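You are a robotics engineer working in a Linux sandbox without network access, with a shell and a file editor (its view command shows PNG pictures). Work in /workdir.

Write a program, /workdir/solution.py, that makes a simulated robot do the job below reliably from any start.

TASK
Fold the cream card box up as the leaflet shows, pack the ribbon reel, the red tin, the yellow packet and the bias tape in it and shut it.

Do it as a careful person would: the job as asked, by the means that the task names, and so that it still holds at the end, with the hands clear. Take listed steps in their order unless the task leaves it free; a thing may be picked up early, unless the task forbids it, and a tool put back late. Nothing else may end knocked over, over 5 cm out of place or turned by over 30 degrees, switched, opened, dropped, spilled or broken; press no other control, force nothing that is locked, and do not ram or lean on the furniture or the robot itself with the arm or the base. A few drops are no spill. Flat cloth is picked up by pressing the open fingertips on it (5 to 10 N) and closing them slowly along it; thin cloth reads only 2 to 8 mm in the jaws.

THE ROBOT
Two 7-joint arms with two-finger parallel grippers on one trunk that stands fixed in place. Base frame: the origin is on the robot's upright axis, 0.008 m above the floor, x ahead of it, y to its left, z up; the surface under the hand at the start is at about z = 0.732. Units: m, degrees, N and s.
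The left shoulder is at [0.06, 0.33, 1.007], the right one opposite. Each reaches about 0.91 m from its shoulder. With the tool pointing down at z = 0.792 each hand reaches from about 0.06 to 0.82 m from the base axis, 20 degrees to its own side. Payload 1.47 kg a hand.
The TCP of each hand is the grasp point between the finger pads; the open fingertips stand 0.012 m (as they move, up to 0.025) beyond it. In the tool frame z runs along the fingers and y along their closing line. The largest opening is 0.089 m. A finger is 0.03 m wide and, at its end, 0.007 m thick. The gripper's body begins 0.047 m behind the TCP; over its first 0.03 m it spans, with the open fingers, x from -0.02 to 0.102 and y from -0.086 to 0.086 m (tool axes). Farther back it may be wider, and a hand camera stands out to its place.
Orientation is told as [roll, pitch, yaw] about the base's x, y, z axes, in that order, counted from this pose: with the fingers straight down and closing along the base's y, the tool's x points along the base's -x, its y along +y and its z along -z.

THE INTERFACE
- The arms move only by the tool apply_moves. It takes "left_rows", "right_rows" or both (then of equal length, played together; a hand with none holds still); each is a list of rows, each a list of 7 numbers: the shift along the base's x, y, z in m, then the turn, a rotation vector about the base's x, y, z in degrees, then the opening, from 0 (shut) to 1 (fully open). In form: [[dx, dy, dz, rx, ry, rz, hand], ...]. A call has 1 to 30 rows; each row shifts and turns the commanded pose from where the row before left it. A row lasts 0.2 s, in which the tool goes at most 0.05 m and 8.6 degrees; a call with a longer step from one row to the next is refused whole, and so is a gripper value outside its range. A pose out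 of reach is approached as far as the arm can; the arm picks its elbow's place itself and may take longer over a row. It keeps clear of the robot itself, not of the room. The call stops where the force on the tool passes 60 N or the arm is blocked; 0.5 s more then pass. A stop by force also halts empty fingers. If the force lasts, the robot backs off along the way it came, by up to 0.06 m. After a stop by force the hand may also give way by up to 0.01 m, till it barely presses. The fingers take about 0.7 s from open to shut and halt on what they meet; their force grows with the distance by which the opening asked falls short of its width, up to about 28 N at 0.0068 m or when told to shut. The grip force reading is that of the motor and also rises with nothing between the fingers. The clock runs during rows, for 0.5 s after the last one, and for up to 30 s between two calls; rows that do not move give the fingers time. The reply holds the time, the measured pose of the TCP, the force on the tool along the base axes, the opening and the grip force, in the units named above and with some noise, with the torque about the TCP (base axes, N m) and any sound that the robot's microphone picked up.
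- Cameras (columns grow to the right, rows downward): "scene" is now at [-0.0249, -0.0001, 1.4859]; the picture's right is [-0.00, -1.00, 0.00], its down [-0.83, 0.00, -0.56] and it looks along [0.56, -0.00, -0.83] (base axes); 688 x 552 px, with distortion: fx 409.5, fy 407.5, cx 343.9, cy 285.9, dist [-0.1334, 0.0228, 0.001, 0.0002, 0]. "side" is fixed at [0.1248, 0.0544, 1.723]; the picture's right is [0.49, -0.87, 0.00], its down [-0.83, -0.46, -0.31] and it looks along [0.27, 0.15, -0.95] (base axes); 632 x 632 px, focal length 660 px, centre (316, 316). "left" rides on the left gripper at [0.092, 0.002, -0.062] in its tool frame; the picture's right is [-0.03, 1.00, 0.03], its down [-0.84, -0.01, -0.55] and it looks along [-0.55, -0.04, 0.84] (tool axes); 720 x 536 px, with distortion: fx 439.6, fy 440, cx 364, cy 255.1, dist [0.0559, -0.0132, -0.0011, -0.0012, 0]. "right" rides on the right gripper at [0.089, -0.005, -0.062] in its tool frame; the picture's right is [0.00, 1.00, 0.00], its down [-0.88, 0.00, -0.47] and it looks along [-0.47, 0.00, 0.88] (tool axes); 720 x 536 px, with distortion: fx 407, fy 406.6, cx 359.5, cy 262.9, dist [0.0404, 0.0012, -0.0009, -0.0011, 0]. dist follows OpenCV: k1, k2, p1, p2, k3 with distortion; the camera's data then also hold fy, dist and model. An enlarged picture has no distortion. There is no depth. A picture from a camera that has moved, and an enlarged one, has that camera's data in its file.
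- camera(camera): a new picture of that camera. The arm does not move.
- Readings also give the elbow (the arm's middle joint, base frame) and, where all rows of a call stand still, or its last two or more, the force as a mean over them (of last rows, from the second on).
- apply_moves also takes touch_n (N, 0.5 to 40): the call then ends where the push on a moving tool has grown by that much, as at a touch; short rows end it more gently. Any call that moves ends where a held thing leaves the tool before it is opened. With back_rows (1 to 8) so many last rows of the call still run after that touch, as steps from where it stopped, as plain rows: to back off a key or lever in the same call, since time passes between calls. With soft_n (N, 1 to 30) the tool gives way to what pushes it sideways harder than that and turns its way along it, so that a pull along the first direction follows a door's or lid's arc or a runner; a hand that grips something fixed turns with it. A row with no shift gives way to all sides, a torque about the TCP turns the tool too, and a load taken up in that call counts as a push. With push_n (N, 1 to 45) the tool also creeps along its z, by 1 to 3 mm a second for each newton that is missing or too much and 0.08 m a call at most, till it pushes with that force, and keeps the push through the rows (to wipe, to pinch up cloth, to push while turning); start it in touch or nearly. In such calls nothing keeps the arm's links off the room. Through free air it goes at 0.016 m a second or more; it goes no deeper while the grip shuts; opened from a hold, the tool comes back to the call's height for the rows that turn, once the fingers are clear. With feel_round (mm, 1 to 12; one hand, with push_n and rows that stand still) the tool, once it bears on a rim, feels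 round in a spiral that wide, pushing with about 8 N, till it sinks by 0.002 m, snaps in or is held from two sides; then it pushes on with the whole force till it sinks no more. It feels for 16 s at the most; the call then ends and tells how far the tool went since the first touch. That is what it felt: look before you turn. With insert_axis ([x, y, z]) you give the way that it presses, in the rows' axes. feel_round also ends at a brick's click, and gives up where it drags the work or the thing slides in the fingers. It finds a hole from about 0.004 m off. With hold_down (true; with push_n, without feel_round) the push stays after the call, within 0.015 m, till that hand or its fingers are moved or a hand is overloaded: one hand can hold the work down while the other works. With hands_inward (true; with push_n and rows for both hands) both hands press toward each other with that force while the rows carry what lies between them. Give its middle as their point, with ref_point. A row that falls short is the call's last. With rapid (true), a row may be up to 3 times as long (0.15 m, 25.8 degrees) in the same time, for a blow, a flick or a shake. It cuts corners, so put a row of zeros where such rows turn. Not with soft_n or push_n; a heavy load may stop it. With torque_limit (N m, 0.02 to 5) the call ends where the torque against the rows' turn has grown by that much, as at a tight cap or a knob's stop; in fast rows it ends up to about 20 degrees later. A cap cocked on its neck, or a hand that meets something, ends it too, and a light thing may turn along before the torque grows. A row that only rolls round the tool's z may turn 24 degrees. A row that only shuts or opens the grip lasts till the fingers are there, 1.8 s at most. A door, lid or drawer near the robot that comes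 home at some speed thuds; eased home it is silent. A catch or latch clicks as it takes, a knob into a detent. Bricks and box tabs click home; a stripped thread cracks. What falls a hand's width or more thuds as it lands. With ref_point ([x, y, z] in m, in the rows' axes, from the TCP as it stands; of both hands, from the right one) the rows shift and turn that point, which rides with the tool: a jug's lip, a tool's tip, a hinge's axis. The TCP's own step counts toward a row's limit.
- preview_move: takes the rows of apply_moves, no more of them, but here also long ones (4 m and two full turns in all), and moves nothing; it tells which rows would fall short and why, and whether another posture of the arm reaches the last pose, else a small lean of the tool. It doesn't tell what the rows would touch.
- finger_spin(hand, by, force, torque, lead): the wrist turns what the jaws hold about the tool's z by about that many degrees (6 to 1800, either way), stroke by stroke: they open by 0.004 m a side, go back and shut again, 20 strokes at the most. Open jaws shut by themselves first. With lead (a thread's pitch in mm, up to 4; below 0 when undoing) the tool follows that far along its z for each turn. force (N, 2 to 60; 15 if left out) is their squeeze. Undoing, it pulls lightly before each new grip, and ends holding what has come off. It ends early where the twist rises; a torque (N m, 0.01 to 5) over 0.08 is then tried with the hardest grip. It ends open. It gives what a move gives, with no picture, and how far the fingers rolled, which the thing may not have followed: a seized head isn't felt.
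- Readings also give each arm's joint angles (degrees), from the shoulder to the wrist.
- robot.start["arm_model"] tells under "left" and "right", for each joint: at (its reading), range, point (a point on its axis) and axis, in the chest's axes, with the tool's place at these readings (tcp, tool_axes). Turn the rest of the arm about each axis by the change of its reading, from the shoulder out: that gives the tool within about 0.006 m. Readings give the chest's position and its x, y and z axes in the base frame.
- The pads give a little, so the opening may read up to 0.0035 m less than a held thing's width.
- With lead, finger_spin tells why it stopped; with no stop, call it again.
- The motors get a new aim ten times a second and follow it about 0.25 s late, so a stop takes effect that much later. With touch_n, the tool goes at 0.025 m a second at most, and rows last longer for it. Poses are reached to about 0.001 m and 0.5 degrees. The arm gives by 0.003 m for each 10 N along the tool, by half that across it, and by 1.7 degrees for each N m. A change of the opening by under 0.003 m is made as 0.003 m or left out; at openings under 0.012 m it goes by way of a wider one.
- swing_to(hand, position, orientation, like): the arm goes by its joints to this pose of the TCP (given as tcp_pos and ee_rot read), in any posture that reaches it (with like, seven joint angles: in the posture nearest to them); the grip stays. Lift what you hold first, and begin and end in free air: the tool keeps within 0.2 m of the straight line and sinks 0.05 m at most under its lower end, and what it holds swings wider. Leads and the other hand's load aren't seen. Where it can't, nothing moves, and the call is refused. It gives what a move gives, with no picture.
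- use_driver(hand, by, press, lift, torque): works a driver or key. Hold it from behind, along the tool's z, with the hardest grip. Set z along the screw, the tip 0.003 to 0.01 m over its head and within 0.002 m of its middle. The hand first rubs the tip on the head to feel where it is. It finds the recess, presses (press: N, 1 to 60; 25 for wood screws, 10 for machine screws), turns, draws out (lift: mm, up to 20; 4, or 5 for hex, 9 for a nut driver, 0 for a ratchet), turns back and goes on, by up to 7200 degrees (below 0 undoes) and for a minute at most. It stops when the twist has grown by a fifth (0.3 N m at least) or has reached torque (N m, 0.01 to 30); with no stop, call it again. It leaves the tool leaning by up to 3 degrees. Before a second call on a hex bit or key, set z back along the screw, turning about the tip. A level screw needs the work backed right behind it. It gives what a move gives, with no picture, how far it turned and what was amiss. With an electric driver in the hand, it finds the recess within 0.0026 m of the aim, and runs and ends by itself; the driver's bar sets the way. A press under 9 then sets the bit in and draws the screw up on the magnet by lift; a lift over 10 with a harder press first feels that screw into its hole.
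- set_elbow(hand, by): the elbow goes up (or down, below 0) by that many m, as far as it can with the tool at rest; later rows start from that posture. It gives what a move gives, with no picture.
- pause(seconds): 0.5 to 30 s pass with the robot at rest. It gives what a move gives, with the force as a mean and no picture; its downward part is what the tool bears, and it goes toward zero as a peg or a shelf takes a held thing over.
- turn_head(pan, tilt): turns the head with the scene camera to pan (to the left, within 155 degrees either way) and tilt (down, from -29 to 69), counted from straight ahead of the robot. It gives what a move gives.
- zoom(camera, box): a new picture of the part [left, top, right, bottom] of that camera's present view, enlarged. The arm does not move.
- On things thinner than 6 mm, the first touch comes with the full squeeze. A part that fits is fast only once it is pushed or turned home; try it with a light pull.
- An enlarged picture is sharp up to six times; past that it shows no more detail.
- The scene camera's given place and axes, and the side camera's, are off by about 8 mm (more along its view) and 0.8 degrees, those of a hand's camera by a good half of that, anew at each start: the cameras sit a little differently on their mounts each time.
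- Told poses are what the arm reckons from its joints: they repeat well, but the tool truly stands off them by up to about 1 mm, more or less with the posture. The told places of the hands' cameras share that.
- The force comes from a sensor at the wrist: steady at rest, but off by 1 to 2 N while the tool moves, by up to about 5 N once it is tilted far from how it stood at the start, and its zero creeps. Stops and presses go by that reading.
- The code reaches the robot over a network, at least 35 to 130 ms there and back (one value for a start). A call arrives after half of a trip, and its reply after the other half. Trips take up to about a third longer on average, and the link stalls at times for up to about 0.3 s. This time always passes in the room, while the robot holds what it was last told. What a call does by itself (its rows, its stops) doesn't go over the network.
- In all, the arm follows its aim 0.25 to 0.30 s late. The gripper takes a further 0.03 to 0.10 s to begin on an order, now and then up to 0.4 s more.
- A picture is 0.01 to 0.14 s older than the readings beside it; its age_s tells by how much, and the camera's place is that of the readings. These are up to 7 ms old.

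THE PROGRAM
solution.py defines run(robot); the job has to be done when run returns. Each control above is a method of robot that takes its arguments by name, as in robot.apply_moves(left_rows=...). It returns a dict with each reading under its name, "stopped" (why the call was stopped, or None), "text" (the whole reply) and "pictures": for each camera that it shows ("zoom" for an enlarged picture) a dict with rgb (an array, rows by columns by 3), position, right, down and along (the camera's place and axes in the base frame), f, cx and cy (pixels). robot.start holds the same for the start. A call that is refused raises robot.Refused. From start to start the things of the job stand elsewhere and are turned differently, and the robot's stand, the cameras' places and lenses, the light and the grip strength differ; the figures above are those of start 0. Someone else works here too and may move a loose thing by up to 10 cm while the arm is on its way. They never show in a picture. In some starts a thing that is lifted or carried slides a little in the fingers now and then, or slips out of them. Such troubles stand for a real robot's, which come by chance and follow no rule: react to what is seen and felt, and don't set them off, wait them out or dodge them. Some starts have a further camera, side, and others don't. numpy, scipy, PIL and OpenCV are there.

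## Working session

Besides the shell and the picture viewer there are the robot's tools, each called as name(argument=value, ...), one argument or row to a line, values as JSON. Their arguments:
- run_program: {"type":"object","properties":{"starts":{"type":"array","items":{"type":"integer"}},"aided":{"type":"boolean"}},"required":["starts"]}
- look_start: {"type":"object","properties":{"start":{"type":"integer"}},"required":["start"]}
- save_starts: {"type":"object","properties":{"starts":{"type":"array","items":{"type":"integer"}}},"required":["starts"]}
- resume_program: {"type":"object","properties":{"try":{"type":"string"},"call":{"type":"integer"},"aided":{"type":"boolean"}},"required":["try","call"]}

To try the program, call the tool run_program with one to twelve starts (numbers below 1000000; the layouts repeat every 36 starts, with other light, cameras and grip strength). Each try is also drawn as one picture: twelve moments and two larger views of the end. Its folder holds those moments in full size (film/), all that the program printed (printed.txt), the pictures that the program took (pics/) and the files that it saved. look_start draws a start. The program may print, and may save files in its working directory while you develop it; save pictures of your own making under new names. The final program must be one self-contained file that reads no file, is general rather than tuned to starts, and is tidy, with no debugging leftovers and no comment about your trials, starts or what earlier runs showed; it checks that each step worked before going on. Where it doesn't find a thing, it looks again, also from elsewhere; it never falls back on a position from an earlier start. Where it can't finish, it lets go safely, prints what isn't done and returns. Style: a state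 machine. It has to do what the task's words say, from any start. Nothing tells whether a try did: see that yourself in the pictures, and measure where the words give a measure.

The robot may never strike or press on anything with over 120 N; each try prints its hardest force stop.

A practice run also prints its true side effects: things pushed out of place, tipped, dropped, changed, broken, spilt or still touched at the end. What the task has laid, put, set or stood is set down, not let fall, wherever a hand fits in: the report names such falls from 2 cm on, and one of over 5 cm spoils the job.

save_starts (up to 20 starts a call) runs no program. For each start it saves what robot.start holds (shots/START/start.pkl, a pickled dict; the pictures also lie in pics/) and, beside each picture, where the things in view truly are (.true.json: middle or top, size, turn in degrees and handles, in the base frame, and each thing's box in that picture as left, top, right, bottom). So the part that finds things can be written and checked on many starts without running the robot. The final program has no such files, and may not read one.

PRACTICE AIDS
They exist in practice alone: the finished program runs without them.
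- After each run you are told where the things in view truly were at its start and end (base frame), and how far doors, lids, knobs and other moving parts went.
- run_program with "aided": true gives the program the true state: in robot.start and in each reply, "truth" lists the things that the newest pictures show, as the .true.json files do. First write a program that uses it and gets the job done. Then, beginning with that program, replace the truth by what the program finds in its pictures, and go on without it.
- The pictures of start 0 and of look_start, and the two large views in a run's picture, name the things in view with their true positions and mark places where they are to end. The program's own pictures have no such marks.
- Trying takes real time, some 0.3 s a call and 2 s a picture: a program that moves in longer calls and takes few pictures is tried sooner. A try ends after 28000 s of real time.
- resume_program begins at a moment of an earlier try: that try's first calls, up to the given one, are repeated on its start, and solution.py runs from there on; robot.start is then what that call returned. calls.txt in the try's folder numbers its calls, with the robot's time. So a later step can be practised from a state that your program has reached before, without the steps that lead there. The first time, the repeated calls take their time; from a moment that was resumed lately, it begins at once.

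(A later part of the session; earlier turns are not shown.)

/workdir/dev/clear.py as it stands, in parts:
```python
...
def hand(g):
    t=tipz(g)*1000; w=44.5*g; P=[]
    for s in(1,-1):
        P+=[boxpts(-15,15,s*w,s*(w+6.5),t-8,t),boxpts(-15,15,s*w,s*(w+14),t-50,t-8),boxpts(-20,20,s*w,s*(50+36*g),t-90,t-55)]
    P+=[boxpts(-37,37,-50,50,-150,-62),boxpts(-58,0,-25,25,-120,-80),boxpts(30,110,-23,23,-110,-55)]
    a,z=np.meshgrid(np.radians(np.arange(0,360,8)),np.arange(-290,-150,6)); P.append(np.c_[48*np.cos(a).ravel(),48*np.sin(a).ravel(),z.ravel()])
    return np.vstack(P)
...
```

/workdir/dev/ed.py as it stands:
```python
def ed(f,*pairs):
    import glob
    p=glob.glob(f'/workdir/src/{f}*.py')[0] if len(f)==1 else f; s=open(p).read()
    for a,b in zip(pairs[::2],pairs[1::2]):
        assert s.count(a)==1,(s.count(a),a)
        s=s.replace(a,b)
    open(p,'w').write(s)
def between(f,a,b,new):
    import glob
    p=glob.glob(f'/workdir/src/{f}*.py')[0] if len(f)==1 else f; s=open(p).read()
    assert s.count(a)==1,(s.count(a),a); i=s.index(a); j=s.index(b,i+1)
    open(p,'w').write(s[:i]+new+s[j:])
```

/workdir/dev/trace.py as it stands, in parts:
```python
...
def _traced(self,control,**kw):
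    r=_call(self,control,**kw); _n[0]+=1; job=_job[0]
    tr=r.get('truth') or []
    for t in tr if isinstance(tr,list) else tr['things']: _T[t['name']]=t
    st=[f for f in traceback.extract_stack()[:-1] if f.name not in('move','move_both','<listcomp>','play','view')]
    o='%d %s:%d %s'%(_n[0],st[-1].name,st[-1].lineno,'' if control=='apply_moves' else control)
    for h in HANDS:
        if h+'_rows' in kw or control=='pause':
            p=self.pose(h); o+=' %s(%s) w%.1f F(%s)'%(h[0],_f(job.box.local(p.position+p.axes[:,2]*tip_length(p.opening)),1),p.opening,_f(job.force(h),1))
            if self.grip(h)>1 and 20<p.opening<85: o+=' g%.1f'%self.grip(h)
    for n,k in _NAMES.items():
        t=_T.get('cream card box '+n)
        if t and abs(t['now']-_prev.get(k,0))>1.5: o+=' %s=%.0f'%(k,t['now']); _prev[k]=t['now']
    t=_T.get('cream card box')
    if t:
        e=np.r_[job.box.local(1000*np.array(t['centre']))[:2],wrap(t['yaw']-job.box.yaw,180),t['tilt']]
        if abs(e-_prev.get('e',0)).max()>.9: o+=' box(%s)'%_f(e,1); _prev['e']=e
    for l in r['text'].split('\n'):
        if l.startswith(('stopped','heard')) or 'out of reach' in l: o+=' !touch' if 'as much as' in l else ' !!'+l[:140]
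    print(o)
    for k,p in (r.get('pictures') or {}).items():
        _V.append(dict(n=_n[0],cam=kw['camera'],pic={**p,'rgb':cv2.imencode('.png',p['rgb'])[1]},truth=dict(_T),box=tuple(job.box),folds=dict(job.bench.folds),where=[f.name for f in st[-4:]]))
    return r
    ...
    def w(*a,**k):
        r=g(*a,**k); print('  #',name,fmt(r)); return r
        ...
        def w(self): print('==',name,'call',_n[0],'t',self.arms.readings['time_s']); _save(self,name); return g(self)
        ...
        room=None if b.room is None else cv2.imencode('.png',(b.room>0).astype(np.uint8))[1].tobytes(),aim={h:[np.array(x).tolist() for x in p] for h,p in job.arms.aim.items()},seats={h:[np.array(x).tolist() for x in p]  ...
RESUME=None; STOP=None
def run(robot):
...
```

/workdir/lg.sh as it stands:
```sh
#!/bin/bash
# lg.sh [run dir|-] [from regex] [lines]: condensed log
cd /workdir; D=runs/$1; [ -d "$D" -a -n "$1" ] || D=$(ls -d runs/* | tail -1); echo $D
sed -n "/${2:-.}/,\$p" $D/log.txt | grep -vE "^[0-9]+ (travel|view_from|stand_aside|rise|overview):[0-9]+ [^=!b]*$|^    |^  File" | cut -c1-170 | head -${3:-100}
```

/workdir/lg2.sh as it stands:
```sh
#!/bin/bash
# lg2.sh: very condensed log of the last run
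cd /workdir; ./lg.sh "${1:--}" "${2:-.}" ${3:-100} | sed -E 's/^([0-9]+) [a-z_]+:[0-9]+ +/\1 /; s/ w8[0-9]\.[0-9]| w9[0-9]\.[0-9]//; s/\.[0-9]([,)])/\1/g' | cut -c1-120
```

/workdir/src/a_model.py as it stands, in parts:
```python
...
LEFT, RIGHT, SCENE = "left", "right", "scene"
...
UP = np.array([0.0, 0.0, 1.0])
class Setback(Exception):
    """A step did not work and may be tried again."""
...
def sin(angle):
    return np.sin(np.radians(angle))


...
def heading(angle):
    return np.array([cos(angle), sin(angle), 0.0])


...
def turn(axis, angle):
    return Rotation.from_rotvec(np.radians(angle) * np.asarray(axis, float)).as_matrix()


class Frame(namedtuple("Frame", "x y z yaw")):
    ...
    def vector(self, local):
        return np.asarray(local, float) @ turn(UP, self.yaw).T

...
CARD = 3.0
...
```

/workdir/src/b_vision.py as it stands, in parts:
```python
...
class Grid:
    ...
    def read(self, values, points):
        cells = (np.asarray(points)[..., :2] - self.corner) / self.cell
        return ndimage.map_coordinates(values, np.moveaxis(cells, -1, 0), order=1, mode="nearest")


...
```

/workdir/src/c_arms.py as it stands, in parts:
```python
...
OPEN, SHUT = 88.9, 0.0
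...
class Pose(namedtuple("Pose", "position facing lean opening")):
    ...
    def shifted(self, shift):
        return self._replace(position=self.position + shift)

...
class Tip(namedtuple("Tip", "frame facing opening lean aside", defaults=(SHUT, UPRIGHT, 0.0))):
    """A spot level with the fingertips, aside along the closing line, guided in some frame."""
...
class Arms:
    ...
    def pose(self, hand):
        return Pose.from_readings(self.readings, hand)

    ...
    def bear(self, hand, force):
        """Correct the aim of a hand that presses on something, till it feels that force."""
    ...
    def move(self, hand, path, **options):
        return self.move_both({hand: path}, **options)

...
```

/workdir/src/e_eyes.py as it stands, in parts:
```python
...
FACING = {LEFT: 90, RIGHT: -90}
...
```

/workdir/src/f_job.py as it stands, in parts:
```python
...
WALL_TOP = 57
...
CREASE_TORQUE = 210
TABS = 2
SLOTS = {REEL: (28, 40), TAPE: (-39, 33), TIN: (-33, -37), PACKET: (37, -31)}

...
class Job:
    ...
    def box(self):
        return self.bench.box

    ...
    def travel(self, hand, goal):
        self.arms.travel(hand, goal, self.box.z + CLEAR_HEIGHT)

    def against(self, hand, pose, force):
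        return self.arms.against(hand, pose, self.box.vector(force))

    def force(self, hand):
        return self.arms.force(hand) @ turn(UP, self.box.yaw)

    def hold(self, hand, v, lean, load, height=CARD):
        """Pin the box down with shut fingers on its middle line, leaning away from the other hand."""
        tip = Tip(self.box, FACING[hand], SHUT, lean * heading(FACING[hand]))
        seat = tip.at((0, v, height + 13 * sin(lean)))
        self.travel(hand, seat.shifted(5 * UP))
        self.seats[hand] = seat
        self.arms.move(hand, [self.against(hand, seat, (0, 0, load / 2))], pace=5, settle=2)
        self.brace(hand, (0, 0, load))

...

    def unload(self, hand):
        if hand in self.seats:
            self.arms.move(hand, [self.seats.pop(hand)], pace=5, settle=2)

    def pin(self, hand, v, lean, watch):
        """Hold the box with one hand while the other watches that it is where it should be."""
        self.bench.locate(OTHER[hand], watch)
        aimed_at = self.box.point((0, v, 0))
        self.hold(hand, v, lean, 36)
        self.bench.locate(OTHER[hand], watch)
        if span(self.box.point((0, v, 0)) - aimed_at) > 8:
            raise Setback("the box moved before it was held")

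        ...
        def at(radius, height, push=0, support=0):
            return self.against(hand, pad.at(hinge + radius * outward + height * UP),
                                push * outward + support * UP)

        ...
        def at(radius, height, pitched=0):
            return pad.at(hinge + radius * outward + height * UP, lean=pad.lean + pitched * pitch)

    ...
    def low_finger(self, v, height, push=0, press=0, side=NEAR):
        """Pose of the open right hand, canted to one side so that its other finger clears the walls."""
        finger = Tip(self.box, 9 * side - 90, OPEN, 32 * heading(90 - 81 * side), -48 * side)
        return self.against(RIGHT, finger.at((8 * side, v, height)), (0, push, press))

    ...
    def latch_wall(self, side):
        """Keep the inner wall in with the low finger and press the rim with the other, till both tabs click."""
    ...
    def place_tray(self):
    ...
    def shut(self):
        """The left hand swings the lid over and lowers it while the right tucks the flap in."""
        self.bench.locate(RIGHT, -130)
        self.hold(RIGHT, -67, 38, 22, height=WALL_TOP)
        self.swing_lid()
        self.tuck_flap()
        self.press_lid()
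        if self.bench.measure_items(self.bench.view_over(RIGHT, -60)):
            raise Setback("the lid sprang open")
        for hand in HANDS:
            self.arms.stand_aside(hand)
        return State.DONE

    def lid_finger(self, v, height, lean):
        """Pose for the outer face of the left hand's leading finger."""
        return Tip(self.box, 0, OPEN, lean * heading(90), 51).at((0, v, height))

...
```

```bash
cd /workdir && cat > dev/thold.py <<'E'
import re,glob
for f in sorted(glob.glob('/workdir/runs/0[67][5-9]_*/log.txt')):
    s=open(f).read()
    if '== shut' not in s: continue
    s=s.split('== shut')[1]; e=re.search(r'share (\S+) doubt \S+ err\(([^)]*)\)',s); ev=float(e[2].split(',')[1])
    H=re.findall(r'(?:hold|bear):\d+ +r\(([^)]*)\) w\S+ F\(([^)]*)\)',s); P=[[float(x) for x in (a+','+b).split(',')] for a,b in H]
    L=re.findall(r'(?:swing_lid):\d+ +l\([^)]*\) w\S+ F\(([^)]*)\)',s)
    print(f.split('/')[-2][1:],e[1],'ev',ev,'v %.1f %.1f w %.1f %.1f n%d'%(P[0][1]-ev,P[-1][1]-ev,P[0][2],P[-1][2],len(P)),' '.join('%.1f'%sum(float(x)**2 for x in l.split(','))**.5 for l in L))
E
python3 dev/thold.py
```

```text
67_start0 0.92 ev -2.1 v -64.7 -64.1 w 65.6 65.6 n2 1.0 3.2 2.6 3.2 1.8
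67_start1 0.72 ev 1.2 v -68.1 -68.2 w 65.3 65.2 n2 1.6 1.4 1.8 1.4 1.2
67_start12 0.97 ev -0.7 v -65.5 -64.5 w 65.0 64.9 n2 1.2 1.5 0.3 1.0 1.1
67_start15 0.64 ev 0.3 v -67.6 -67.7 w 65.0 64.9 n2 1.9 1.6 2.4 2.4 1.6
67_start22 0.67 ev 1.7 v -71.2 -92.0 w 62.5 34.7 n6 1.8 2.5 2.4 2.6 2.0
67_start3 0.79 ev -0.8 v -65.7 -65.5 w 65.1 65.0 n2 1.4 2.4 1.5 2.0 1.1
67_start33 0.71 ev 0.2 v -66.6 -66.0 w 65.5 65.3 n2 1.4 3.2 3.8 3.7 1.8
67_start7 0.75 ev 2.0 v -69.2 -68.3 w 65.0 64.8 n2 1.5 1.6 1.9 2.6 1.7
75_start10 0.82 ev 1.1 v -68.0 -68.0 w 63.7 63.6 n3 1.2 1.6 1.6 1.5 0.9
75_start11 1.00 ev 0.6 v -67.6 -67.3 w 64.8 64.7 n2 1.1 2.1 2.6 2.6 0.9
75_start2 0.80 ev -0.3 v -65.9 -65.5 w 65.4 65.3 n2 1.3 1.3 1.4 1.5 0.9
75_start4 0.97 ev -0.5 v -65.1 -64.9 w 65.2 64.9 n3 1.3 1.9 1.6 1.1 0.8
75_start5 0.67 ev -0.8 v -66.1 -65.5 w 65.4 65.2 n2 2.1 1.2 1.5 1.3 1.5
75_start6 0.96 ev -0.8 v -65.0 -64.7 w 65.4 65.3 n2 1.4 2.1 2.6 2.7 1.9
75_start8 0.85 ev -1.4 v -65.8 -65.2 w 65.5 65.5 n3 1.5 1.6 1.8 2.1 1.4
75_start9 0.95 ev -1.1 v -66.0 -66.0 w 64.6 64.6 n2 0.9 2.2 1.6 2.1 1.1
76_start49 0.64 ev 0.0 v -66.8 -66.6 w 64.6 64.4 n2 1.7 1.6 2.6 2.6 2.0
76_start52 0.62 ev 0.9 v -67.6 -68.3 w 65.4 65.2 n2 1.0 1.7 1.0 1.4 1.4
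76_start53 0.59 ev 0.2 v -67.2 -67.1 w 64.8 64.6 n2 1.0 2.0 1.0 0.9 0.9
76_start54 0.78 ev 0.9 v -67.8 -67.7 w 65.2 65.0 n2 2.1 2.4 2.8 2.2 1.6
76_start55 0.85 ev 0.2 v -67.1 -66.4 w 65.1 65.1 n2 2.7 3.0 5.0 4.9 3.2
76_start56 0.66 ev -1.7 v -64.6 -63.8 w 65.6 65.3 n2 1.2 2.7 2.9 3.1 1.9
76_start57 0.86 ev -0.4 v -66.1 -65.2 w 65.0 64.8 n2 1.1 1.5 1.4 1.4 1.2
76_start59 0.92 ev -0.8 v -66.3 -66.3 w 65.4 65.3 n3 1.3 2.7 2.3 2.5 1.8
76_start60 0.41 ev 0.5 v -67.4 -66.5 w 65.9 65.8 n2 0.3 2.8 3.1 3.1 1.6
79_start121 0.64 ev 0.3 v -67.2 -66.6 w 64.8 64.6 n2 2.1 2.7 1.6 1.8 2.2
79_start50 0.76 ev -0.2 v -66.7 -66.5 w 65.1 65.0 n2 1.5 2.6 3.0 3.0 2.1
79_start61 0.69 ev -1.1 v -66.5 -66.0 w 64.9 64.8 n2 0.8 2.2 2.4 1.5 2.0
79_start62 0.48 ev -1.3 v -65.7 -65.7 w 66.0 65.8 n2 1.2 2.6 2.3 2.6 1.6
79_start63 0.81 ev 0.2 v -67.2 -67.3 w 65.9 65.7 n2 1.8 1.4 2.3 2.5 1.7
79_start64 0.98 ev 0.2 v -67.7 -67.6 w 64.9 64.8 n2 1.8 1.1 3.0 2.7 1.7
79_start65 0.99 ev -0.8 v -65.9 -65.8 w 65.5 65.3 n2 2.0 2.3 3.3 3.1 2.1
79_start66 0.95 ev -0.2 v -67.4 -67.4 w 64.5 64.4 n2 1.4 1.5 1.8 1.9 1.4
79_start67 0.92 ev 0.4 v -66.6 -66.1 w 65.3 65.1 n2 1.7 2.2 1.9 2.6 1.8
79_start68 0.36 ev -3.0 v -61.8 -57.4 w 63.5 56.8 n6 0.8 0.7 0.9 0.8 0.7
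79_start70 0.95 ev -1.6 v -64.2 -63.9 w 65.8 65.6 n2 2.7 2.8 3.8 4.3 2.9
79_start71 0.89 ev -1.7 v -64.6 -53.9 w 66.0 51.6 n6 1.8 0.8 0.9 0.6 0.9
```

```bash
cd /workdir && ./lg2.sh 079_start68 "== inner_wall" 24; ./lg2.sh 079_start70 "== inner_wall" 12; ./lg2.sh 079_start61 "== wings" 34
```

```text
runs/079_start68
== inner_wall call 142 t 299.5
145 r(28,-81,87) F(-3,-4,4) EFr=93 F=91 T=23 I=41
146 r(32,-45,50) F(1,4,1) EFr=89 EFl=89 F=87 T=70 I=73
147 r(32,-55,46) F(2,3,0) F=88 I=93
148 l(-2,44,7) w0.0 F(-0,-5,36)
149 r(33,-63,46) F(2,10,1) I=105
150 r(30,-63,40) F(-1,9,4) I=108
151 r(31,-63,33) F(-4,6,42)
152 r(31,-65,35) F(0,1,0) T=59 I=96 box(-3,-20,2,0) !!stopped in row 17 (right hand): the held thing left the tool; the 
153 pause l(-2,43,8) w0.0 F(-0,-1,2) r(32,-65,35) F(0,1,-0)
154 l(-2,43,7) w0.0 F(-2,-6,44)
155 r(31,-68,41) F(0,10,-5) T=56 I=104 B=4 box(-3,-20,2,3)
156 r(32,-70,35) F(-0,7,-3) I=106 B=1 box(-3,-20,2,1)
157 r(27,-69,19) F(-4,8,23) T=71 I=103 box(-2,-20,2,0)
158 r(28,-67,36) F(-1,14,-7) T=66 I=111 B=6 box(-3,-20,1,6)
159 r(30,-69,31) F(-2,12,-5) T=63 B=4 box(-3,-21,1,4)
160 r(25,-72,14) F(-7,9,18) F=90 T=67 I=113 B=0 box(-3,-21,1,0)
Setback in rolling the inner wall into its slots: the tabs did not click into their slots.
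161 l(0,46,7) w0.0 F(-0,-0,3) T=64 I=106 box(3,-28,-1,0)
162 l(-1,65,236) w0.0 F(-0,-0,-0) box(3,-29,-2,0)
163 r(26,-104,247) F(0,0,-0) F=52 T=39 I=67 box(-5,-67,-4,0)
  # sight_box 487,31,739,3.7 n428 share 0.87 doubt 1.9 err(-0,-1,0)
== inner_wall call 166 t 376.8
167 r(-0,-130,178) F(0,0,0) box(-0,-1,0,0)
runs/079_start70
== inner_wall call 111 t 256.6
114 r(29,-81,88) F(-2,-1,5) F=90 T=13 I=46
115 r(30,-44,50) F(1,5,1) EFl=89 F=86 T=27 I=111
116 r(31,-55,46) F(1,5,1) F=90 I=131
117 l(-0,43,7) w0.0 F(-0,-4,40)
118 l(-0,43,7) w0.0 F(0,-7,35) T=29
119 r(32,-61,45) F(2,13,0) Sl=89 T=39 I=129
120 r(30,-63,40) F(-1,10,4) T=49 I=125
121 r(32,-64,30) F(0,8,34) EFr=90 T=86 I=93 !!heard: click, click
122 r(31,-57,94) F(-0,-0,0)
123 l(0,44,7) w0.0 F(-0,0,3)
== place_tray call 124 t 300.5
runs/079_start61
== wings call 237 t 499.4
238 l(0,310,178) F(0,-0,1) box(0,1,0,0)
  # sight_box 479,11,730,4.4 n253 share 0.90 doubt 0.8 err(1,0,0)
240 r(0,168,107) w0.0 F(0,0,0) box(1,0,0,0)
242 r(-0,167,8) w0.0 F(-1,-0,18)
243 r(-0,167,8) w0.0 F(-1,-1,35)
  # sight_box 479,12,730,4.4 n255 share 0.89 doubt 0.8 err(1,-0,0)
248 r(-1,167,8) w0.0 F(-5,0,35)
249 l(81,238,2) F(11,1,2)
250 l(80,239,2) F(13,1,2) box(3,-0,1,0)
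251 l(57,237,29) F(0,-0,1) box(4,-0,1,0)
252 l(89,237,17) F(0,-0,1)
253 r(-2,166,8) w0.0 F(-9,-1,41)
254 l(79,237,2) F(10,-0,4)
255 l(79,237,1) F(15,0,4)
256 l(63,238,33) F(13,2,8) Wr=45 box(5,-0,2,0)
257 l(89,237,18) F(0,-0,0) Wr=18
258 l(37,238,38) F(3,-0,0) Wr=86 box(6,-0,2,0)
259 l(10,237,22) F(2,-0,5) Wr=145
260 pause l(9,237,21) F(2,0,4) r(-3,167,8) w0.0 F(-9,-0,41)
261 l(56,238,35) F(0,-0,0) Wr=87
  # sight_box 484,12,730,6.7 n217 share 0.81 doubt 0.9 err(1,-0,0)
  # measure_fold 87
265 l(-89,238,117) F(0,-0,1) box(1,-0,0,0)
267 r(-0,167,8) w0.0 F(4,0,35)
268 l(-80,238,1) F(-11,1,5)
269 l(-79,239,2) F(-11,1,3) box(0,-1,-0,0)
270 l(-57,237,35) F(0,-0,1) box(-1,-1,-1,0)
271 l(-88,238,16) F(0,-0,1)
272 r(1,165,8) w0.0 F(5,-1,36)
273 r(1,165,8) w0.0 F(6,-0,36)
274 l(-77,237,2) F(-7,-1,1)
275 l(-76,237,2) F(-10,-0,1) box(-1,-2,-1,0)
276 l(-54,236,36) F(0,-0,1) box(-3,-3,-2,0)
```

```bash
cd /workdir && cat > /tmp/e3.py <<'E'
exec(open('/workdir/dev/ed.py').read())
between('f','    def hold(self','    def unload(','''    def hold(self, hand, v, lean, load, height):
        """Press the box down with shut fingers on its middle line, leaning away from the other hand."""
        tip = Tip(self.box, FACING[hand], SHUT, lean * heading(FACING[hand]))
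        seat = tip.at((0, v, height + 13 * sin(lean)))
        self.travel(hand, seat.shifted(5 * UP))
        self.seats[hand] = seat
        self.arms.move(hand, [self.against(hand, seat, load * UP)], pace=5, settle=2)

    def off_seat(self, hand):
        return (self.arms.pose(hand).position - self.seats[hand].position) @ turn(UP, self.box.yaw)

    def brace(self, hand, force):
        """Press on the seat, ready for the sideways push of the other hand."""
        if abs(self.off_seat(hand)[2]) > 4:
            raise Setback("the holding hand is not on the box")
        self.arms.bear(hand, self.box.vector(force))

''')
ed('f','''        self.hold(hand, v, lean, 36)
''','''        self.hold(hand, v, lean, 18, CARD)
        self.brace(hand, 36 * UP)
''','''        self.hold(RIGHT, -67, 38, 22, height=WALL_TOP)
''','''        self.hold_rim()
''','''    def lid_finger(''','''    def hold_rim(self):
        """Hold the box by the front wall's narrow rim; where the fingers slide off, aim the other way."""
        v = -68
        for _ in range(4):
            self.hold(RIGHT, v, 38, RIM_LOAD, WALL_TOP)
            if abs(self.off_seat(RIGHT)[2]) < 2.5:
                self.brace(RIGHT, RIM_LOAD * UP)
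            _, slid, risen = self.off_seat(RIGHT)
            if abs(risen) < 2.5:
                return
            self.unload(RIGHT)
            v -= 3 * np.sign(slid)
        raise Setback("the fingers slide off the front wall")

    def lid_finger(''','TABS = 2\n','RIM_LOAD = 22\nTABS = 2\n')
ed('/workdir/dev/trace.py',">1.5: o+=' %s=%.0f'%(k,t['now'])",">FINE: o+=' %s=%.*f'%(k,FINE<1,t['now'])","RESUME=None; STOP=None","RESUME=None; STOP=None; FINE=1.5")
E
python3 /tmp/e3.py; cat build.sh; sed -n '/def roll_wall_again/,/def latch_wall/p' src/f_job.py; ./lg2.sh 079_start68 "== inner_wall call 166" 16; ./build.sh resume "079_start68:142" "ONCE(); STOP='place_tray'; MAX_ROWS=4; FINE=.3"
```

```text
#!/bin/bash
# build.sh [final] | build.sh [resume "RUN:CALL RUN:CALL ..."] [extra python]
cd /workdir; cat src/*.py > solution.py
[ "$1" = final ] && exit
cat dev/trace.py >> solution.py
if [ "$1" = resume ]; then python3 -c "
import pickle
R=[]
for a in '$2'.split():
    r,c=a.split(':'); R.append({**pickle.load(open(f'runs/{r}/D.pkl','rb'))['states'][int(c)],'n':int(c)})
print('RESUME=',repr(R))" >> solution.py; shift 2; fi
echo "$1" >> solution.py; python3 -c "import solution"
    def roll_wall_again(self):
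        """Worked creases are limp, so one finger holds the wall upright while the other rolls."""
        def straddle(heel, toe):
            gap = np.subtract(toe, heel)
            return Tip(self.box, 0, span(gap), bearing(gap) * heading(-90)).at((0, *(heel + gap / 2)))

        def pivot(angle):
            lean = np.interp(angle, (30, 54), (0, 32)) * heading(90 - angle)
            return Tip(self.box, -angle, OPEN, lean, -48).at((angle / 10, 12 * sin(angle) - 73, 20))

        heels = [(-146, 22), (-140, 8)] + [(-83 - 36 * cos(a), 36 * sin(a)) for a in range(15, 91, 15)]
        path = [straddle(heel, heel + OPEN * heading(32)[:2]) for heel in heels]
        self.travel(RIGHT, path[0])
        self.arms.move(RIGHT, path + [straddle(heels[-1], (-44, 62))], pace=10, settle=4)
        self.arms.move(RIGHT, [straddle((-83, 40 - slope / 10), (-77 + 36 * sin(slope), 57 + 36 * cos(slope)))
                               for slope in range(100, 166, 5)], settle=2)
        self.arms.move(RIGHT, [straddle((-73 - opening, 22), (-73, 22)) for opening in range(12, 89, 5)]
                       + [pivot(angle) for angle in range(0, 82, 6)])

    def latch_wall(self, side):
runs/079_start68
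== inner_wall call 166 t 376.8
167 r(-0,-130,178) F(0,0,0) box(-0,-1,0,0)
  # sight_box 487,35,739,4.2 n97 share 0.59 doubt 2.5 err(-1,-5,-0)
169 l(-1,43,106) w0.0 F(-0,0,-0) box(-1,-5,-0,0)
171 l(-1,45,7) w0.0 F(-0,1,16)
172 l(-1,45,7) w0.0 F(-1,0,35)
  # sight_box 487,34,739,4.2 n107 share 0.57 doubt 2.0 err(-1,-4,-0)
175 r(-0,-107,120) F(0,0,0) box(-1,-4,-0,0)
177 r(3,-53,47) w46.5 F(-0,-1,-0) EFr=92 EFl=94 F=62 T=42 I=72 box(1,29,0,0) !!stopped in row 14 (left hand): the force 
178 pause l(0,48,7) w0.0 F(-0,0,3) r(3,-53,48) w46.9 F(1,-0,0)
Setback in rolling the inner wall into its slots: the move was stopped: stopped in row 14 (left hand): the force on the 
179 l(-0,46,7) w0.0 F(-0,1,2) box(0,29,0,0)
180 l(-0,66,235) w0.0 F(0,0,-0) box(1,30,0,0)
181 r(1,-72,239) w46.5 F(0,0,0) F=52 T=39 I=66 box(0,28,0,0)
  # sight_box 486,64,739,4.3 n425 share 0.88 doubt 1.9 err(-0,-1,0)
== inner_wall call 184 t 413.8
```

resume_program(
  try="079_start68",
  call=142,
  aided=true,
)

```text
start 68: the program ran to its end; ended at 367 s after 50 calls; force stops 0; side effects: none; picture: runs/080_start68/film.png
truly, at the start (base frame, m): cream card box middle [0.481, 0.097, 0.741], turned 9.0 degrees; ribbon reel middle [0.625, -0.047, 0.749], turned -126.0 degrees; cream card box inside top [0.48, 0.099, 0.742], turned 9.0 degrees; red tin middle [0.541, -0.151, 0.748], turned 27.0 degrees; yellow packet middle [0.776, -0.068, 0.748], turned 22.0 degrees; bias tape middle [0.633, -0.142, 0.749], turned -101.0 degrees; cream card box back wall middle [0.464, 0.204, 0.741], turned to -0.0 degrees (shut 90.0, open 0.0); cream card box left back ear middle [0.353, 0.187, 0.741], turned to 0.0 degrees (shut 90.0, open 0.0); cream card box inner wall middle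 [0.506, -0.068, 0.741], turned to -0.0 degrees (shut 90.0, open 0.0); cream card box left side middle [0.369, 0.08, 0.741], turned to -0.0 degrees (shut 90.0, open 0.0); cream card box lid middle [0.449, 0.306, 0.741], turned to 0.0 degrees (shut 90.0, open 0.0); cream card box wall top middle [0.502, -0.039, 0.741], turned to -0.0 degrees (shut 90.0, open 0.0); cream card box right back ear middle [0.576, 0.221, 0.741], turned to 0.0 degrees (shut 90.0, open 0.0); cream card box left lid wing middle [0.347, 0.294, 0.741], turned to 0.0 degrees (shut 90.0, open 0.0); cream card box right side middle [0.593, 0.114, 0.741], turned to -0.0 degrees (shut 90.0, open 0.0); cream card box left front ear middle [0.385, -0.026, 0.741], turned to -0.0 degrees (shut 90.0, open 0.0)
truly, at the end (base frame, m): cream card box middle [0.484, 0.098, 0.741], turned 8.0 degrees; ribbon reel middle [0.695, -0.217, 0.749], turned -125.0 degrees; cream card box inside top [0.483, 0.099, 0.742], turned 8.0 degrees; red tin middle [0.539, -0.174, 0.748], turned 27.0 degrees; yellow packet middle [0.776, -0.068, 0.748], turned 22.0 degrees; bias tape middle [0.633, -0.142, 0.749], turned -101.0 degrees; cream card box wall top middle [0.495, 0.02, 0.794], turned to 87.6 degrees (shut 90.0, open 0.0); cream card box inner wall middle [0.495, 0.024, 0.768], turned to 91.6 degrees (shut 90.0, open 0.0); cream card box front wall middle [0.496, 0.017, 0.768], turned to 89.5 degrees (shut 90.0, open 0.0); cream card box right front ear middle [0.552, 0.028, 0.768], turned to 89.6 degrees (shut 90.0, open 0.0); cream card box right side middle [0.57, 0.11, 0.768], turned to 89.1 degrees (shut 90.0, open 0.0); cream card box left front ear middle [0.438, 0.012, 0.768], turned to 89.6 degrees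 (shut 90.0, open 0.0); cream card box left side middle [0.398, 0.085, 0.768], turned to 89.1 degrees (shut 90.0, open 0.0); cream card box lid middle [0.453, 0.306, 0.741], turned to -0.0 degrees (shut 90.0, open 0.0); cream card box right back ear middle [0.531, 0.177, 0.768], turned to 102.1 degrees (shut 90.0, open 0.0); cream card box left back ear middle [0.415, 0.166, 0.768], turned to 90.9 degrees (shut 90.0, open 0.0)
truly, parts that move: cream card box back wall turns from 90 (shut) to 0 (open) degrees: -0 at the start, -0 to 0.1 on the way, -0 at the end; cream card box left back ear turns from 90 (shut) to 0 (open) degrees: 0 at the start, -29.3 to 171.3 on the way, 90.9 at the end; cream card box inner wall turns from 90 (shut) to 0 (open) degrees: -0 at the start, -0 to 111.1 on the way, 91.6 at the end; cream card box left side turns from 90 (shut) to 0 (open) degrees: -0 at the start, -0 to 147.2 on the way, 89.1 at the end; cream card box lid turns from 90 (shut) to 0 (open) degrees: 0 at the start, 0 to 0 on the way, -0 at the end; cream card box wall top turns from 90 (shut) to 0 (open) degrees: -0 at the start, -0 to 88.6 on the way, 87.6 at the end; cream card box right back ear turns from 90 (shut) to 0 (open) degrees: 0 at the start, -38.1 to 171.8 on the way, 102.1 at the end; cream card box left lid wing turns from 90 (shut) to 0 (open) degrees: 0 at the start, 0 to 0 on the way, 0 at the end
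```

```bash
cd /workdir && ./lg2.sh - "roll_wall" 50
```

```text
runs/080_start68
149 r(31,-188,59) F(0,-1,0) F=31.5 T=3.8 I=21.3
150 r(31,-173,86) F(0,-1,0) F=41.3 I=21.9
151 r(31,-149,105) F(0,-1,-0) F=52.8 T=5.6 I=24.4
152 r(31,-119,110) F(0,-2,1) F=67.5 T=8.1 I=28.9
153 r(29,-90,99) F(-0,-2,2) F=90.5 T=9.0
154 r(28,-81,87) F(-2,-3,4) EFr=92.2 T=22.4 I=41.0
155 r(28,-81,87) F(-2,-3,4)
156 r(30,-72,83) F(0,-3,3) T=34.8
157 r(29,-54,82) F(0,-1,2) T=42.0 I=42.3
158 r(30,-40,81) F(0,-2,2) T=46.8 I=41.9
159 r(31,-26,78) F(-0,-1,2) T=49.4 I=40.6
160 r(30,-28,69) F(-0,0,3) EFr=90.9 F=87.9 T=60.5 I=43.6
161 r(30,-33,60) F(0,2,3) Sl=88.1 EFr=90.1 EFl=89.0 F=84.0 T=73.4 I=44.9
162 r(30,-40,53) F(0,4,2) Sl=88.4 EFr=89.4 F=85.5 T=68.3 I=64.9
163 r(32,-53,47) F(2,3,0) Sr=89.0 Sl=88.9 EFl=89.5 F=88.0 T=67.5 I=90.2
164 r(32,-56,46) F(1,3,0) F=88.7 I=96.7
165 l(-2,44,7) w0.0 F(-0,-4,36) I=97.5
166 l(-2,44,7) w0.0 F(-1,-7,38)
167 r(33,-63,45) F(2,3,0) F=89.8 T=68.3 I=108.6
168 r(33,-65,45) F(1,7,1) T=68.9 I=111.1
169 r(33,-65,45) F(1,7,1)
170 r(31,-65,39) F(-3,7,4)
171 r(31,-65,39) F(-3,7,4)
172 r(30,-64,36) F(-5,6,10) T=72.0 I=108.1
173 r(30,-64,34) F(-4,6,18) T=80.4 I=100.0 !!heard: click, click
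174 r(31,-65,32) F(-2,8,21) T=84.2 I=96.2
175 r(31,-65,31) F(-2,7,32) T=86.3 I=93.8
176 r(31,-65,31) F(-4,5,39) T=87.3 I=92.8
177 r(31,-65,31) F(-4,5,39) T=87.9 I=92.3
178 r(31,-64,31) F(-4,5,39) I=91.9
179 r(31,-64,32) F(-1,2,14) T=88.6
180 r(32,-64,34) F(0,0,-0) T=87.6 I=91.6 !!stopped in row 4 (right hand): the held thing left the tool; the commanded po
181 pause l(-2,44,8) w0.0 F(-1,0,3) r(32,-64,34) F(0,0,-0)
182 l(-2,44,7) w0.0 F(-2,-4,35)
183 l(-2,44,7) w0.0 F(-3,-5,45)
184 r(32,-60,50) F(0,0,0)
185 r(31,-59,67) F(0,-0,-0)
186 r(31,-57,85) F(0,-0,-0)
187 r(31,-56,94) F(0,-0,-0)
188 l(-2,45,7) w0.0 F(-3,-0,13)
189 l(-1,45,8) w0.0 F(-2,-0,5) box(1,-1,-0,0)
190 l(-0,45,106) w0.0 F(-0,-0,-0) box(1,0,-0,0)
The box is folded, packed and shut.
END Sr=89 Sl=89 EFr=90 EFl=90 EBr=102 EBl=91 F=90 T=88 I=92 B=-0 L=-0
```

```bash
cd /workdir; grep -h "held thing" runs/0[67][5-9]_*/log.txt | grep -v Setback | sed -E 's/^[0-9]+ ([a-z_]+):.*/\1/' | sort | uniq -c; for f in runs/0[67][5-9]_*/log.txt; do grep -m3 -E "latch_wall:[0-9]+ +r" $f | sed -E 's/^[0-9]+ [a-z_]+:[0-9]+ +r\([^,]*,/(/; s/ w[0-9.]+//; s/\.[0-9]([,)])/\1/g; s/ (S[rl]|EF[rl]|EB[rl])=[0-9]+//g; s/ box\([^)]*\)//; s/!!heard: click, click/ok/' | tr '\n' '|' | cut -c1-150; done | grep .
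```

```text
      6 carry
     15 fold_ear
     10 inner_wall
      4 latch_wall
(-61,45) F(2,11,1) T=38|(-63,40) F(-1,9,3) T=46 I=126|(-64,30) F(-1,6,36) T=70 I=106|
(-63,44) F(3,11,-0) T=45 I=127|(-66,39) F(-0,8,2) T=56 I=122|(-66,30) F(-0,6,35) T=88 I=92 ok|
(-62,46) F(3,13,-0) T=44|(-64,40) F(-1,8,3) T=52 I=124|(-64,30) F(-3,6,30) T=87 I=93 ok|
(-67,45) F(2,7,0) F=90 T=61 I=118|(-67,38) F(-3,7,4)|(-66,29) F(-0,6,34) T=88 I=92 ok|
(-66,44) F(2,7,0) F=91 T=58 I=121|(-66,39) F(-0,6,3)|(-65,30) F(-1,6,31) T=86 I=94 ok|
(-65,44) F(2,9,0) T=49 I=125|(-66,37) F(-1,6,3) T=56 I=122|(-66,30) F(-2,4,33) T=88 I=93 ok|
(-66,43) F(1,7,1) I=112|(-66,39) F(-2,6,4)|(-65,30) F(-2,5,37) T=89 I=91 ok|
(-65,45) F(2,8,0) T=48 I=125|(-66,39) F(-2,5,3) T=56 I=122|(-66,29) F(-1,5,30) T=86 I=94 ok|
(-65,44) F(2,7,1) F=91 T=57 I=122|(-65,38) F(-1,6,3) T=59 I=120|(-65,29) F(-1,5,38) T=88 I=92 ok|
(-65,44) F(2,8,0) F=91 T=34 I=131|(-67,38) F(-2,6,4) T=41 I=128|(-66,31) F(-3,3,38) T=72 I=100|
(-66,44) F(0,8,2) F=90 I=120|(-65,38) F(-3,8,4) T=60|(-64,30) F(-2,6,38) T=87 I=93 ok|
(-68,45) F(1,6,1) F=90 T=61 I=119|(-67,39) F(-2,5,4)|(-66,30) F(-2,4,33) T=86 I=94 ok|
(-61,46) F(6,15,-0) T=42 I=128|(-63,40) F(1,10,4) T=52 I=124|(-64,30) F(-0,8,35) T=87 I=92 ok|
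(-65,44) F(2,6,0) F=90 I=118|(-65,39) F(-3,5,4)|(-65,30) F(-0,5,31) T=85 I=95 ok|
(-67,44) F(1,6,1) F=90 I=117|(-66,39) F(-2,5,3)|(-66,30) F(-2,4,36) T=88 I=92 ok|
(-65,44) F(4,10,0) T=47 I=126|(-66,38) F(-0,6,3) T=55 I=122|(-66,30) F(-0,5,36) T=88 I=92 ok|
(-67,44) F(2,8,0) F=90 T=62 I=118|(-66,38) F(-0,7,2)|(-66,30) F(-2,5,33) T=87 I=93 ok|
(-62,45) F(3,11,0) T=42 I=128|(-64,40) F(-0,9,3) T=49 I=125|(-64,32) F(-0,5,40) T=70 I=108|
(-66,45) F(1,7,0) T=67 I=113|(-65,39) F(-2,6,4)|(-65,30) F(-2,5,38) T=88 I=92 ok|
(-62,45) F(2,11,1) T=39 I=130|(-64,38) F(-3,8,5) T=47 I=126|(-64,31) F(-1,4,40) T=70 I=107|
(-67,44) F(1,6,1) F=90 T=63 I=116|(-66,37) F(-0,5,2)|(-66,30) F(0,5,34) T=87 I=93 ok|
(-66,44) F(1,8,1) F=90 I=109|(-65,39) F(-1,7,3)|(-65,33) F(-4,5,39)|
(-67,43) F(1,7,1) F=90 T=64 I=116|(-67,37) F(-0,6,3)|(-67,30) F(-2,5,35) T=87 I=93 ok|
(-67,44) F(1,7,2) F=90 I=117|(-66,38) F(-1,6,4)|(-66,30) F(-2,4,38) T=89 I=91 ok|
(-63,44) F(4,12,0) T=47|(-65,38) F(0,7,3) T=56 I=122|(-65,29) F(-0,7,32) T=87 I=94 ok|
(-62,44) F(5,14,-0) T=37 I=130|(-64,39) F(0,9,3) T=46 I=126|(-64,31) F(-0,7,39) T=70 I=107|
(-60,45) F(3,12,0) T=40 I=129|(-62,39) F(-1,9,3) T=48 I=126|(-63,31) F(1,7,37) T=70 I=108|
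(-63,46) F(2,10,1) I=105|(-63,40) F(-1,9,4) I=108|(-63,33) F(-4,6,42)|
(-61,45) F(2,13,0) T=39 I=129|(-63,40) F(-1,10,4) T=49 I=125|(-64,30) F(0,8,34) T=86 I=93 ok|
(-66,44) F(1,8,1) T=58 I=121|(-66,38) F(-2,7,4) T=60|(-65,31) F(-2,7,36) T=87 I=93 ok|
```

```bash
cd /workdir && for f in runs/0[67][5-9]_*/log.txt; do n=$(grep -cE "latch_wall:[0-9]+ +r" $f); if [ $n -gt 4 ]; then echo $f $(grep -m1 "== inner_wall" $f); grep -E "latch_wall:[0-9]+ +r" $f | sed -n 4,7p | sed -E 's/^[0-9]+ [a-z_]+:[0-9]+ +r\([^,]*,/(/; s/ w[0-9.]+//; s/\.[0-9]([,)])/\1/g; s/ (S[rl]|EF[rl]|EB[rl])=[0-9]+//g; s/!!heard: click, click/ok/' | tr '\n' '|' | cut -c1-200; fi; done
```

```text
runs/075_start10/log.txt == inner_wall call 155 t 330.2
(-68,40) F(-1,6,-2) T=66 I=114|(-67,37) F(-1,4,2)|(-67,28) F(-3,3,36) T=88 I=93 ok|(-53,94) F(-0,-0,0)|
runs/076_start50/log.txt == inner_wall call 159 t 342.3
(-72,41) F(-1,2,-2) T=61 I=118|(-72,35) F(0,1,1)|(-70,29) F(-4,0,38) T=89 I=91 ok|(-54,93) F(-0,0,0)|
runs/076_start60/log.txt == inner_wall call 167 t 350.9
(-67,38) F(0,9,-7) T=67 I=113 box(1,-2,0,1)|(-67,35) F(0,8,-3) box(1,-2,0,0)|(-67,30) F(-3,4,37) T=86 I=95 ok|(-55,95) F(0,0,-0)|
runs/079_start50/log.txt == inner_wall call 156 t 332.1
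(-66,34) F(0,1,1) T=62 I=115 box(-0,-3,-1,0) !!stopped in row 12 (right hand): the held thing left the tool; the commanded pose is now the measured one|(-68,43) F(0,11,-7) I=119 B=3 box(-0,-3,-1,3)|(-
runs/079_start62/log.txt == inner_wall call 139 t 304.3
(-67,39) F(-1,8,-4) I=111|(-67,37) F(-2,6,3)|(-66,31) F(-3,6,36) T=88 I=92 ok|(-54,94) F(-0,0,0) box(0,-1,0,0)|
runs/079_start66/log.txt == inner_wall call 147 t 318.3
(-66,33) F(1,1,1) T=64 I=112 box(-0,-4,0,0) !!stopped in row 16 (right hand): the held thing left the tool; the commanded pose is now the measured one|(-70,39) F(-0,9,-6) T=62 I=117 B=2 box(-0,-4,0,2)
runs/079_start67/log.txt == inner_wall call 125 t 271.4
(-66,40) F(0,10,-5) T=68 I=112 box(-0,-0,-0,0)|(-66,37) F(-1,8,2) box(0,-0,-0,0)|(-66,30) F(0,8,36) T=85 I=95 ok|(-57,94) F(0,-0,-0)|
runs/079_start68/log.txt == inner_wall call 142 t 299.5
(-65,35) F(0,1,0) T=59 I=96 box(-3,-20,2,0) !!stopped in row 17 (right hand): the held thing left the tool; the commanded pose is now the measured one|(-68,41) F(0,10,-5) T=56 I=104 B=4 box(-3,-20,2,3
```

```bash
cd /workdir && cat > /tmp/e4.py <<'E'
exec(open('/workdir/dev/ed.py').read())
between('f','    def latch_wall(','    def place_tray(','''    def latch_wall(self, side):
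        """Keep the inner wall in with the low finger and press the rim with the other, till both tabs click."""
        def bear_on(*steps, settle):
            self.arms.move(RIGHT, [self.low_finger(-60, *step, side) for step in steps], pace=2, settle=settle)

        self.brace(LEFT, (0, -7, 38))
        bear_on((20, 9, 0), settle=2)
        if self.force(RIGHT)[1] < 1.5:
            raise Setback("the inner wall got away from the finger")
        self.bench.folds.update(rim=35, inner=65)
        if self.force(RIGHT)[2] > 12:
            raise Setback("the inner wall is caught on a side")
        bear_on((13, 11, 0), settle=3)
        for push in (13, 15, 17):
            bear_on((9, push, 7), settle=3)
            bear_on((8, push - 1, 30), (7, push - 4, 42), settle=10)
            if self.arms.clicks >= TABS:
                self.bench.folds.update(front=90, rim=90, inner=90)
                self.arms.move(RIGHT, [self.low_finger(v, height, side=side)
                                       for v, height in ((-59, 9), (-55, 20), (-50, 70))], pace=5)
                return
        raise Setback("the tabs did not click into their slots")

''')
E
python3 /tmp/e4.py; ./build.sh resume "079_start66:147 079_start50:156 079_start67:125 076_start60:167 075_start10:155 079_start62:139 079_start68:142" "ONCE(); STOP='place_tray'"
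cat > lat.sh <<'E'
#!/bin/bash
cd /workdir; for d in $(ls -d runs/* | tail -$1); do echo $d; grep -E "latch_wall:[0-9]+ +r|bear_on|Setback" $d/log.txt | sed -E 's/^[0-9]+ [a-z_]+:[0-9]+ +r\([^,]*,/(/; s/ w[0-9.]+//; s/\.[0-9]([,)])/\1/g; s/ (S[rl]|EF[rl]|EB[rl])=[0-9]+//g; s/!!heard: click, click/ok/' | tr '\n' '|' | cut -c1-400; done
E
chmod +x lat.sh
```

```text
(no output)
```

resume_program(
  try="079_start66",
  call=147,
  aided=true,
)

```text
start 66: the program ran to its end; ended at 377 s after 20 calls; force stops 0; side effects: none; picture: runs/081_start66/film.png
truly, at the start (base frame, m): cream card box middle [0.515, 0.163, 0.738], turned 31.0 degrees; ribbon reel middle [0.65, -0.173, 0.746], turned 179.0 degrees; cream card box inside top [0.514, 0.164, 0.739], turned 31.0 degrees; red tin middle [0.511, -0.152, 0.745], turned 54.0 degrees; yellow packet middle [0.583, -0.066, 0.745], turned -35.0 degrees; bias tape middle [0.725, -0.116, 0.745], turned -21.0 degrees; cream card box left back ear middle [0.363, 0.195, 0.738], turned to 0.0 degrees (shut 90.0, open 0.0); cream card box back wall middle [0.459, 0.255, 0.738], turned to -0.0 degrees (shut 90.0, open 0.0); cream card box left side middle [0.419, 0.103, 0.738], turned to -0.0 degrees (shut 90.0, open 0.0); cream card box inner wall middle [0.603, 0.02, 0.738], turned to -0.0 degrees (shut 90.0, open 0.0); cream card box left lid wing middle [0.316, 0.292, 0.738], turned to 0.0 degrees (shut 90.0, open 0.0); cream card box lid middle [0.405, 0.343, 0.738], turned to 0.0 degrees (shut 90.0, open 0.0); cream card box wall top middle [0.587, 0.045, 0.738], turned to -0.0 degrees (shut 90.0, open 0.0); cream card box right back ear middle [0.555, 0.313, 0.738], turned to 0.0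 degrees (shut 90.0, open 0.0); cream card box left front ear middle [0.475, 0.012, 0.738], turned to -0.0 degrees (shut 90.0, open 0.0); cream card box right side middle [0.612, 0.222, 0.738], turned to -0.0 degrees (shut 90.0, open 0.0)
truly, at the end (base frame, m): cream card box middle [0.515, 0.151, 0.738], turned 5.0 degrees; ribbon reel middle [0.65, -0.173, 0.746], turned 179.0 degrees; cream card box inside top [0.514, 0.153, 0.739], turned 5.0 degrees; red tin middle [0.511, -0.152, 0.745], turned 54.0 degrees; yellow packet middle [0.571, -0.216, 0.745], turned -77.0 degrees; bias tape middle [0.725, -0.116, 0.745], turned -21.0 degrees; cream card box wall top middle [0.521, 0.073, 0.791], turned to 85.2 degrees (shut 90.0, open 0.0); cream card box inner wall middle [0.521, 0.077, 0.765], turned to 94.0 degrees (shut 90.0, open 0.0); cream card box front wall middle [0.522, 0.069, 0.764], turned to 89.5 degrees (shut 90.0, open 0.0); cream card box right front ear middle [0.578, 0.078, 0.764], turned to 89.6 degrees (shut 90.0, open 0.0); cream card box left front ear middle [0.464, 0.068, 0.764], turned to 89.6 degrees (shut 90.0, open 0.0); cream card box right side middle [0.601, 0.158, 0.764], turned to 90.1 degrees (shut 90.0, open 0.0); cream card box left side middle [0.428, 0.144, 0.764], turned to 90.2 degrees (shut 90.0, open 0.0); cream card box lid middle [0.497, 0.362, 0.738], turned to -0.0 degrees (shut 90.0, open 0.0); cream card box right back ear middle [0.565, 0.233, 0.764], turned to 91.6 degrees (shut 90.0, open 0.0); cream card box left back ear middle [0.451, 0.22, 0.764], turned to 98.4 degrees (shut 90.0, open 0.0)
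truly, parts that move: cream card box left back ear turns from 90 (shut) to 0 (open) degrees: 0 at the start, -36.4 to 172 on the way, 98.4 at the end; cream card box back wall turns from 90 (shut) to 0 (open) degrees: -0 at the start, -0 to 0.2 on the way, 0 at the end; cream card box left side turns from 90 (shut) to 0 (open) degrees: -0 at the start, -0 to 148.8 on the way, 90.2 at the end; cream card box inner wall turns from 90 (shut) to 0 (open) degrees: -0 at the start, -0 to 127.4 on the way, 94 at the end; cream card box left lid wing turns from 90 (shut) to 0 (open) degrees: 0 at the start, 0 to 0 on the way, 0 at the end; cream card box lid turns from 90 (shut) to 0 (open) degrees: 0 at the start, 0 to 0 on the way, -0 at the end; cream card box wall top turns from 90 (shut) to 0 (open) degrees: -0 at the start, -0.1 to 86.4 on the way, 85.2 at the end; cream card box right back ear turns from 90 (shut) to 0 (open) degrees: 0 at the start, -32.2 to 172 on the way, 91.6 at the end
```

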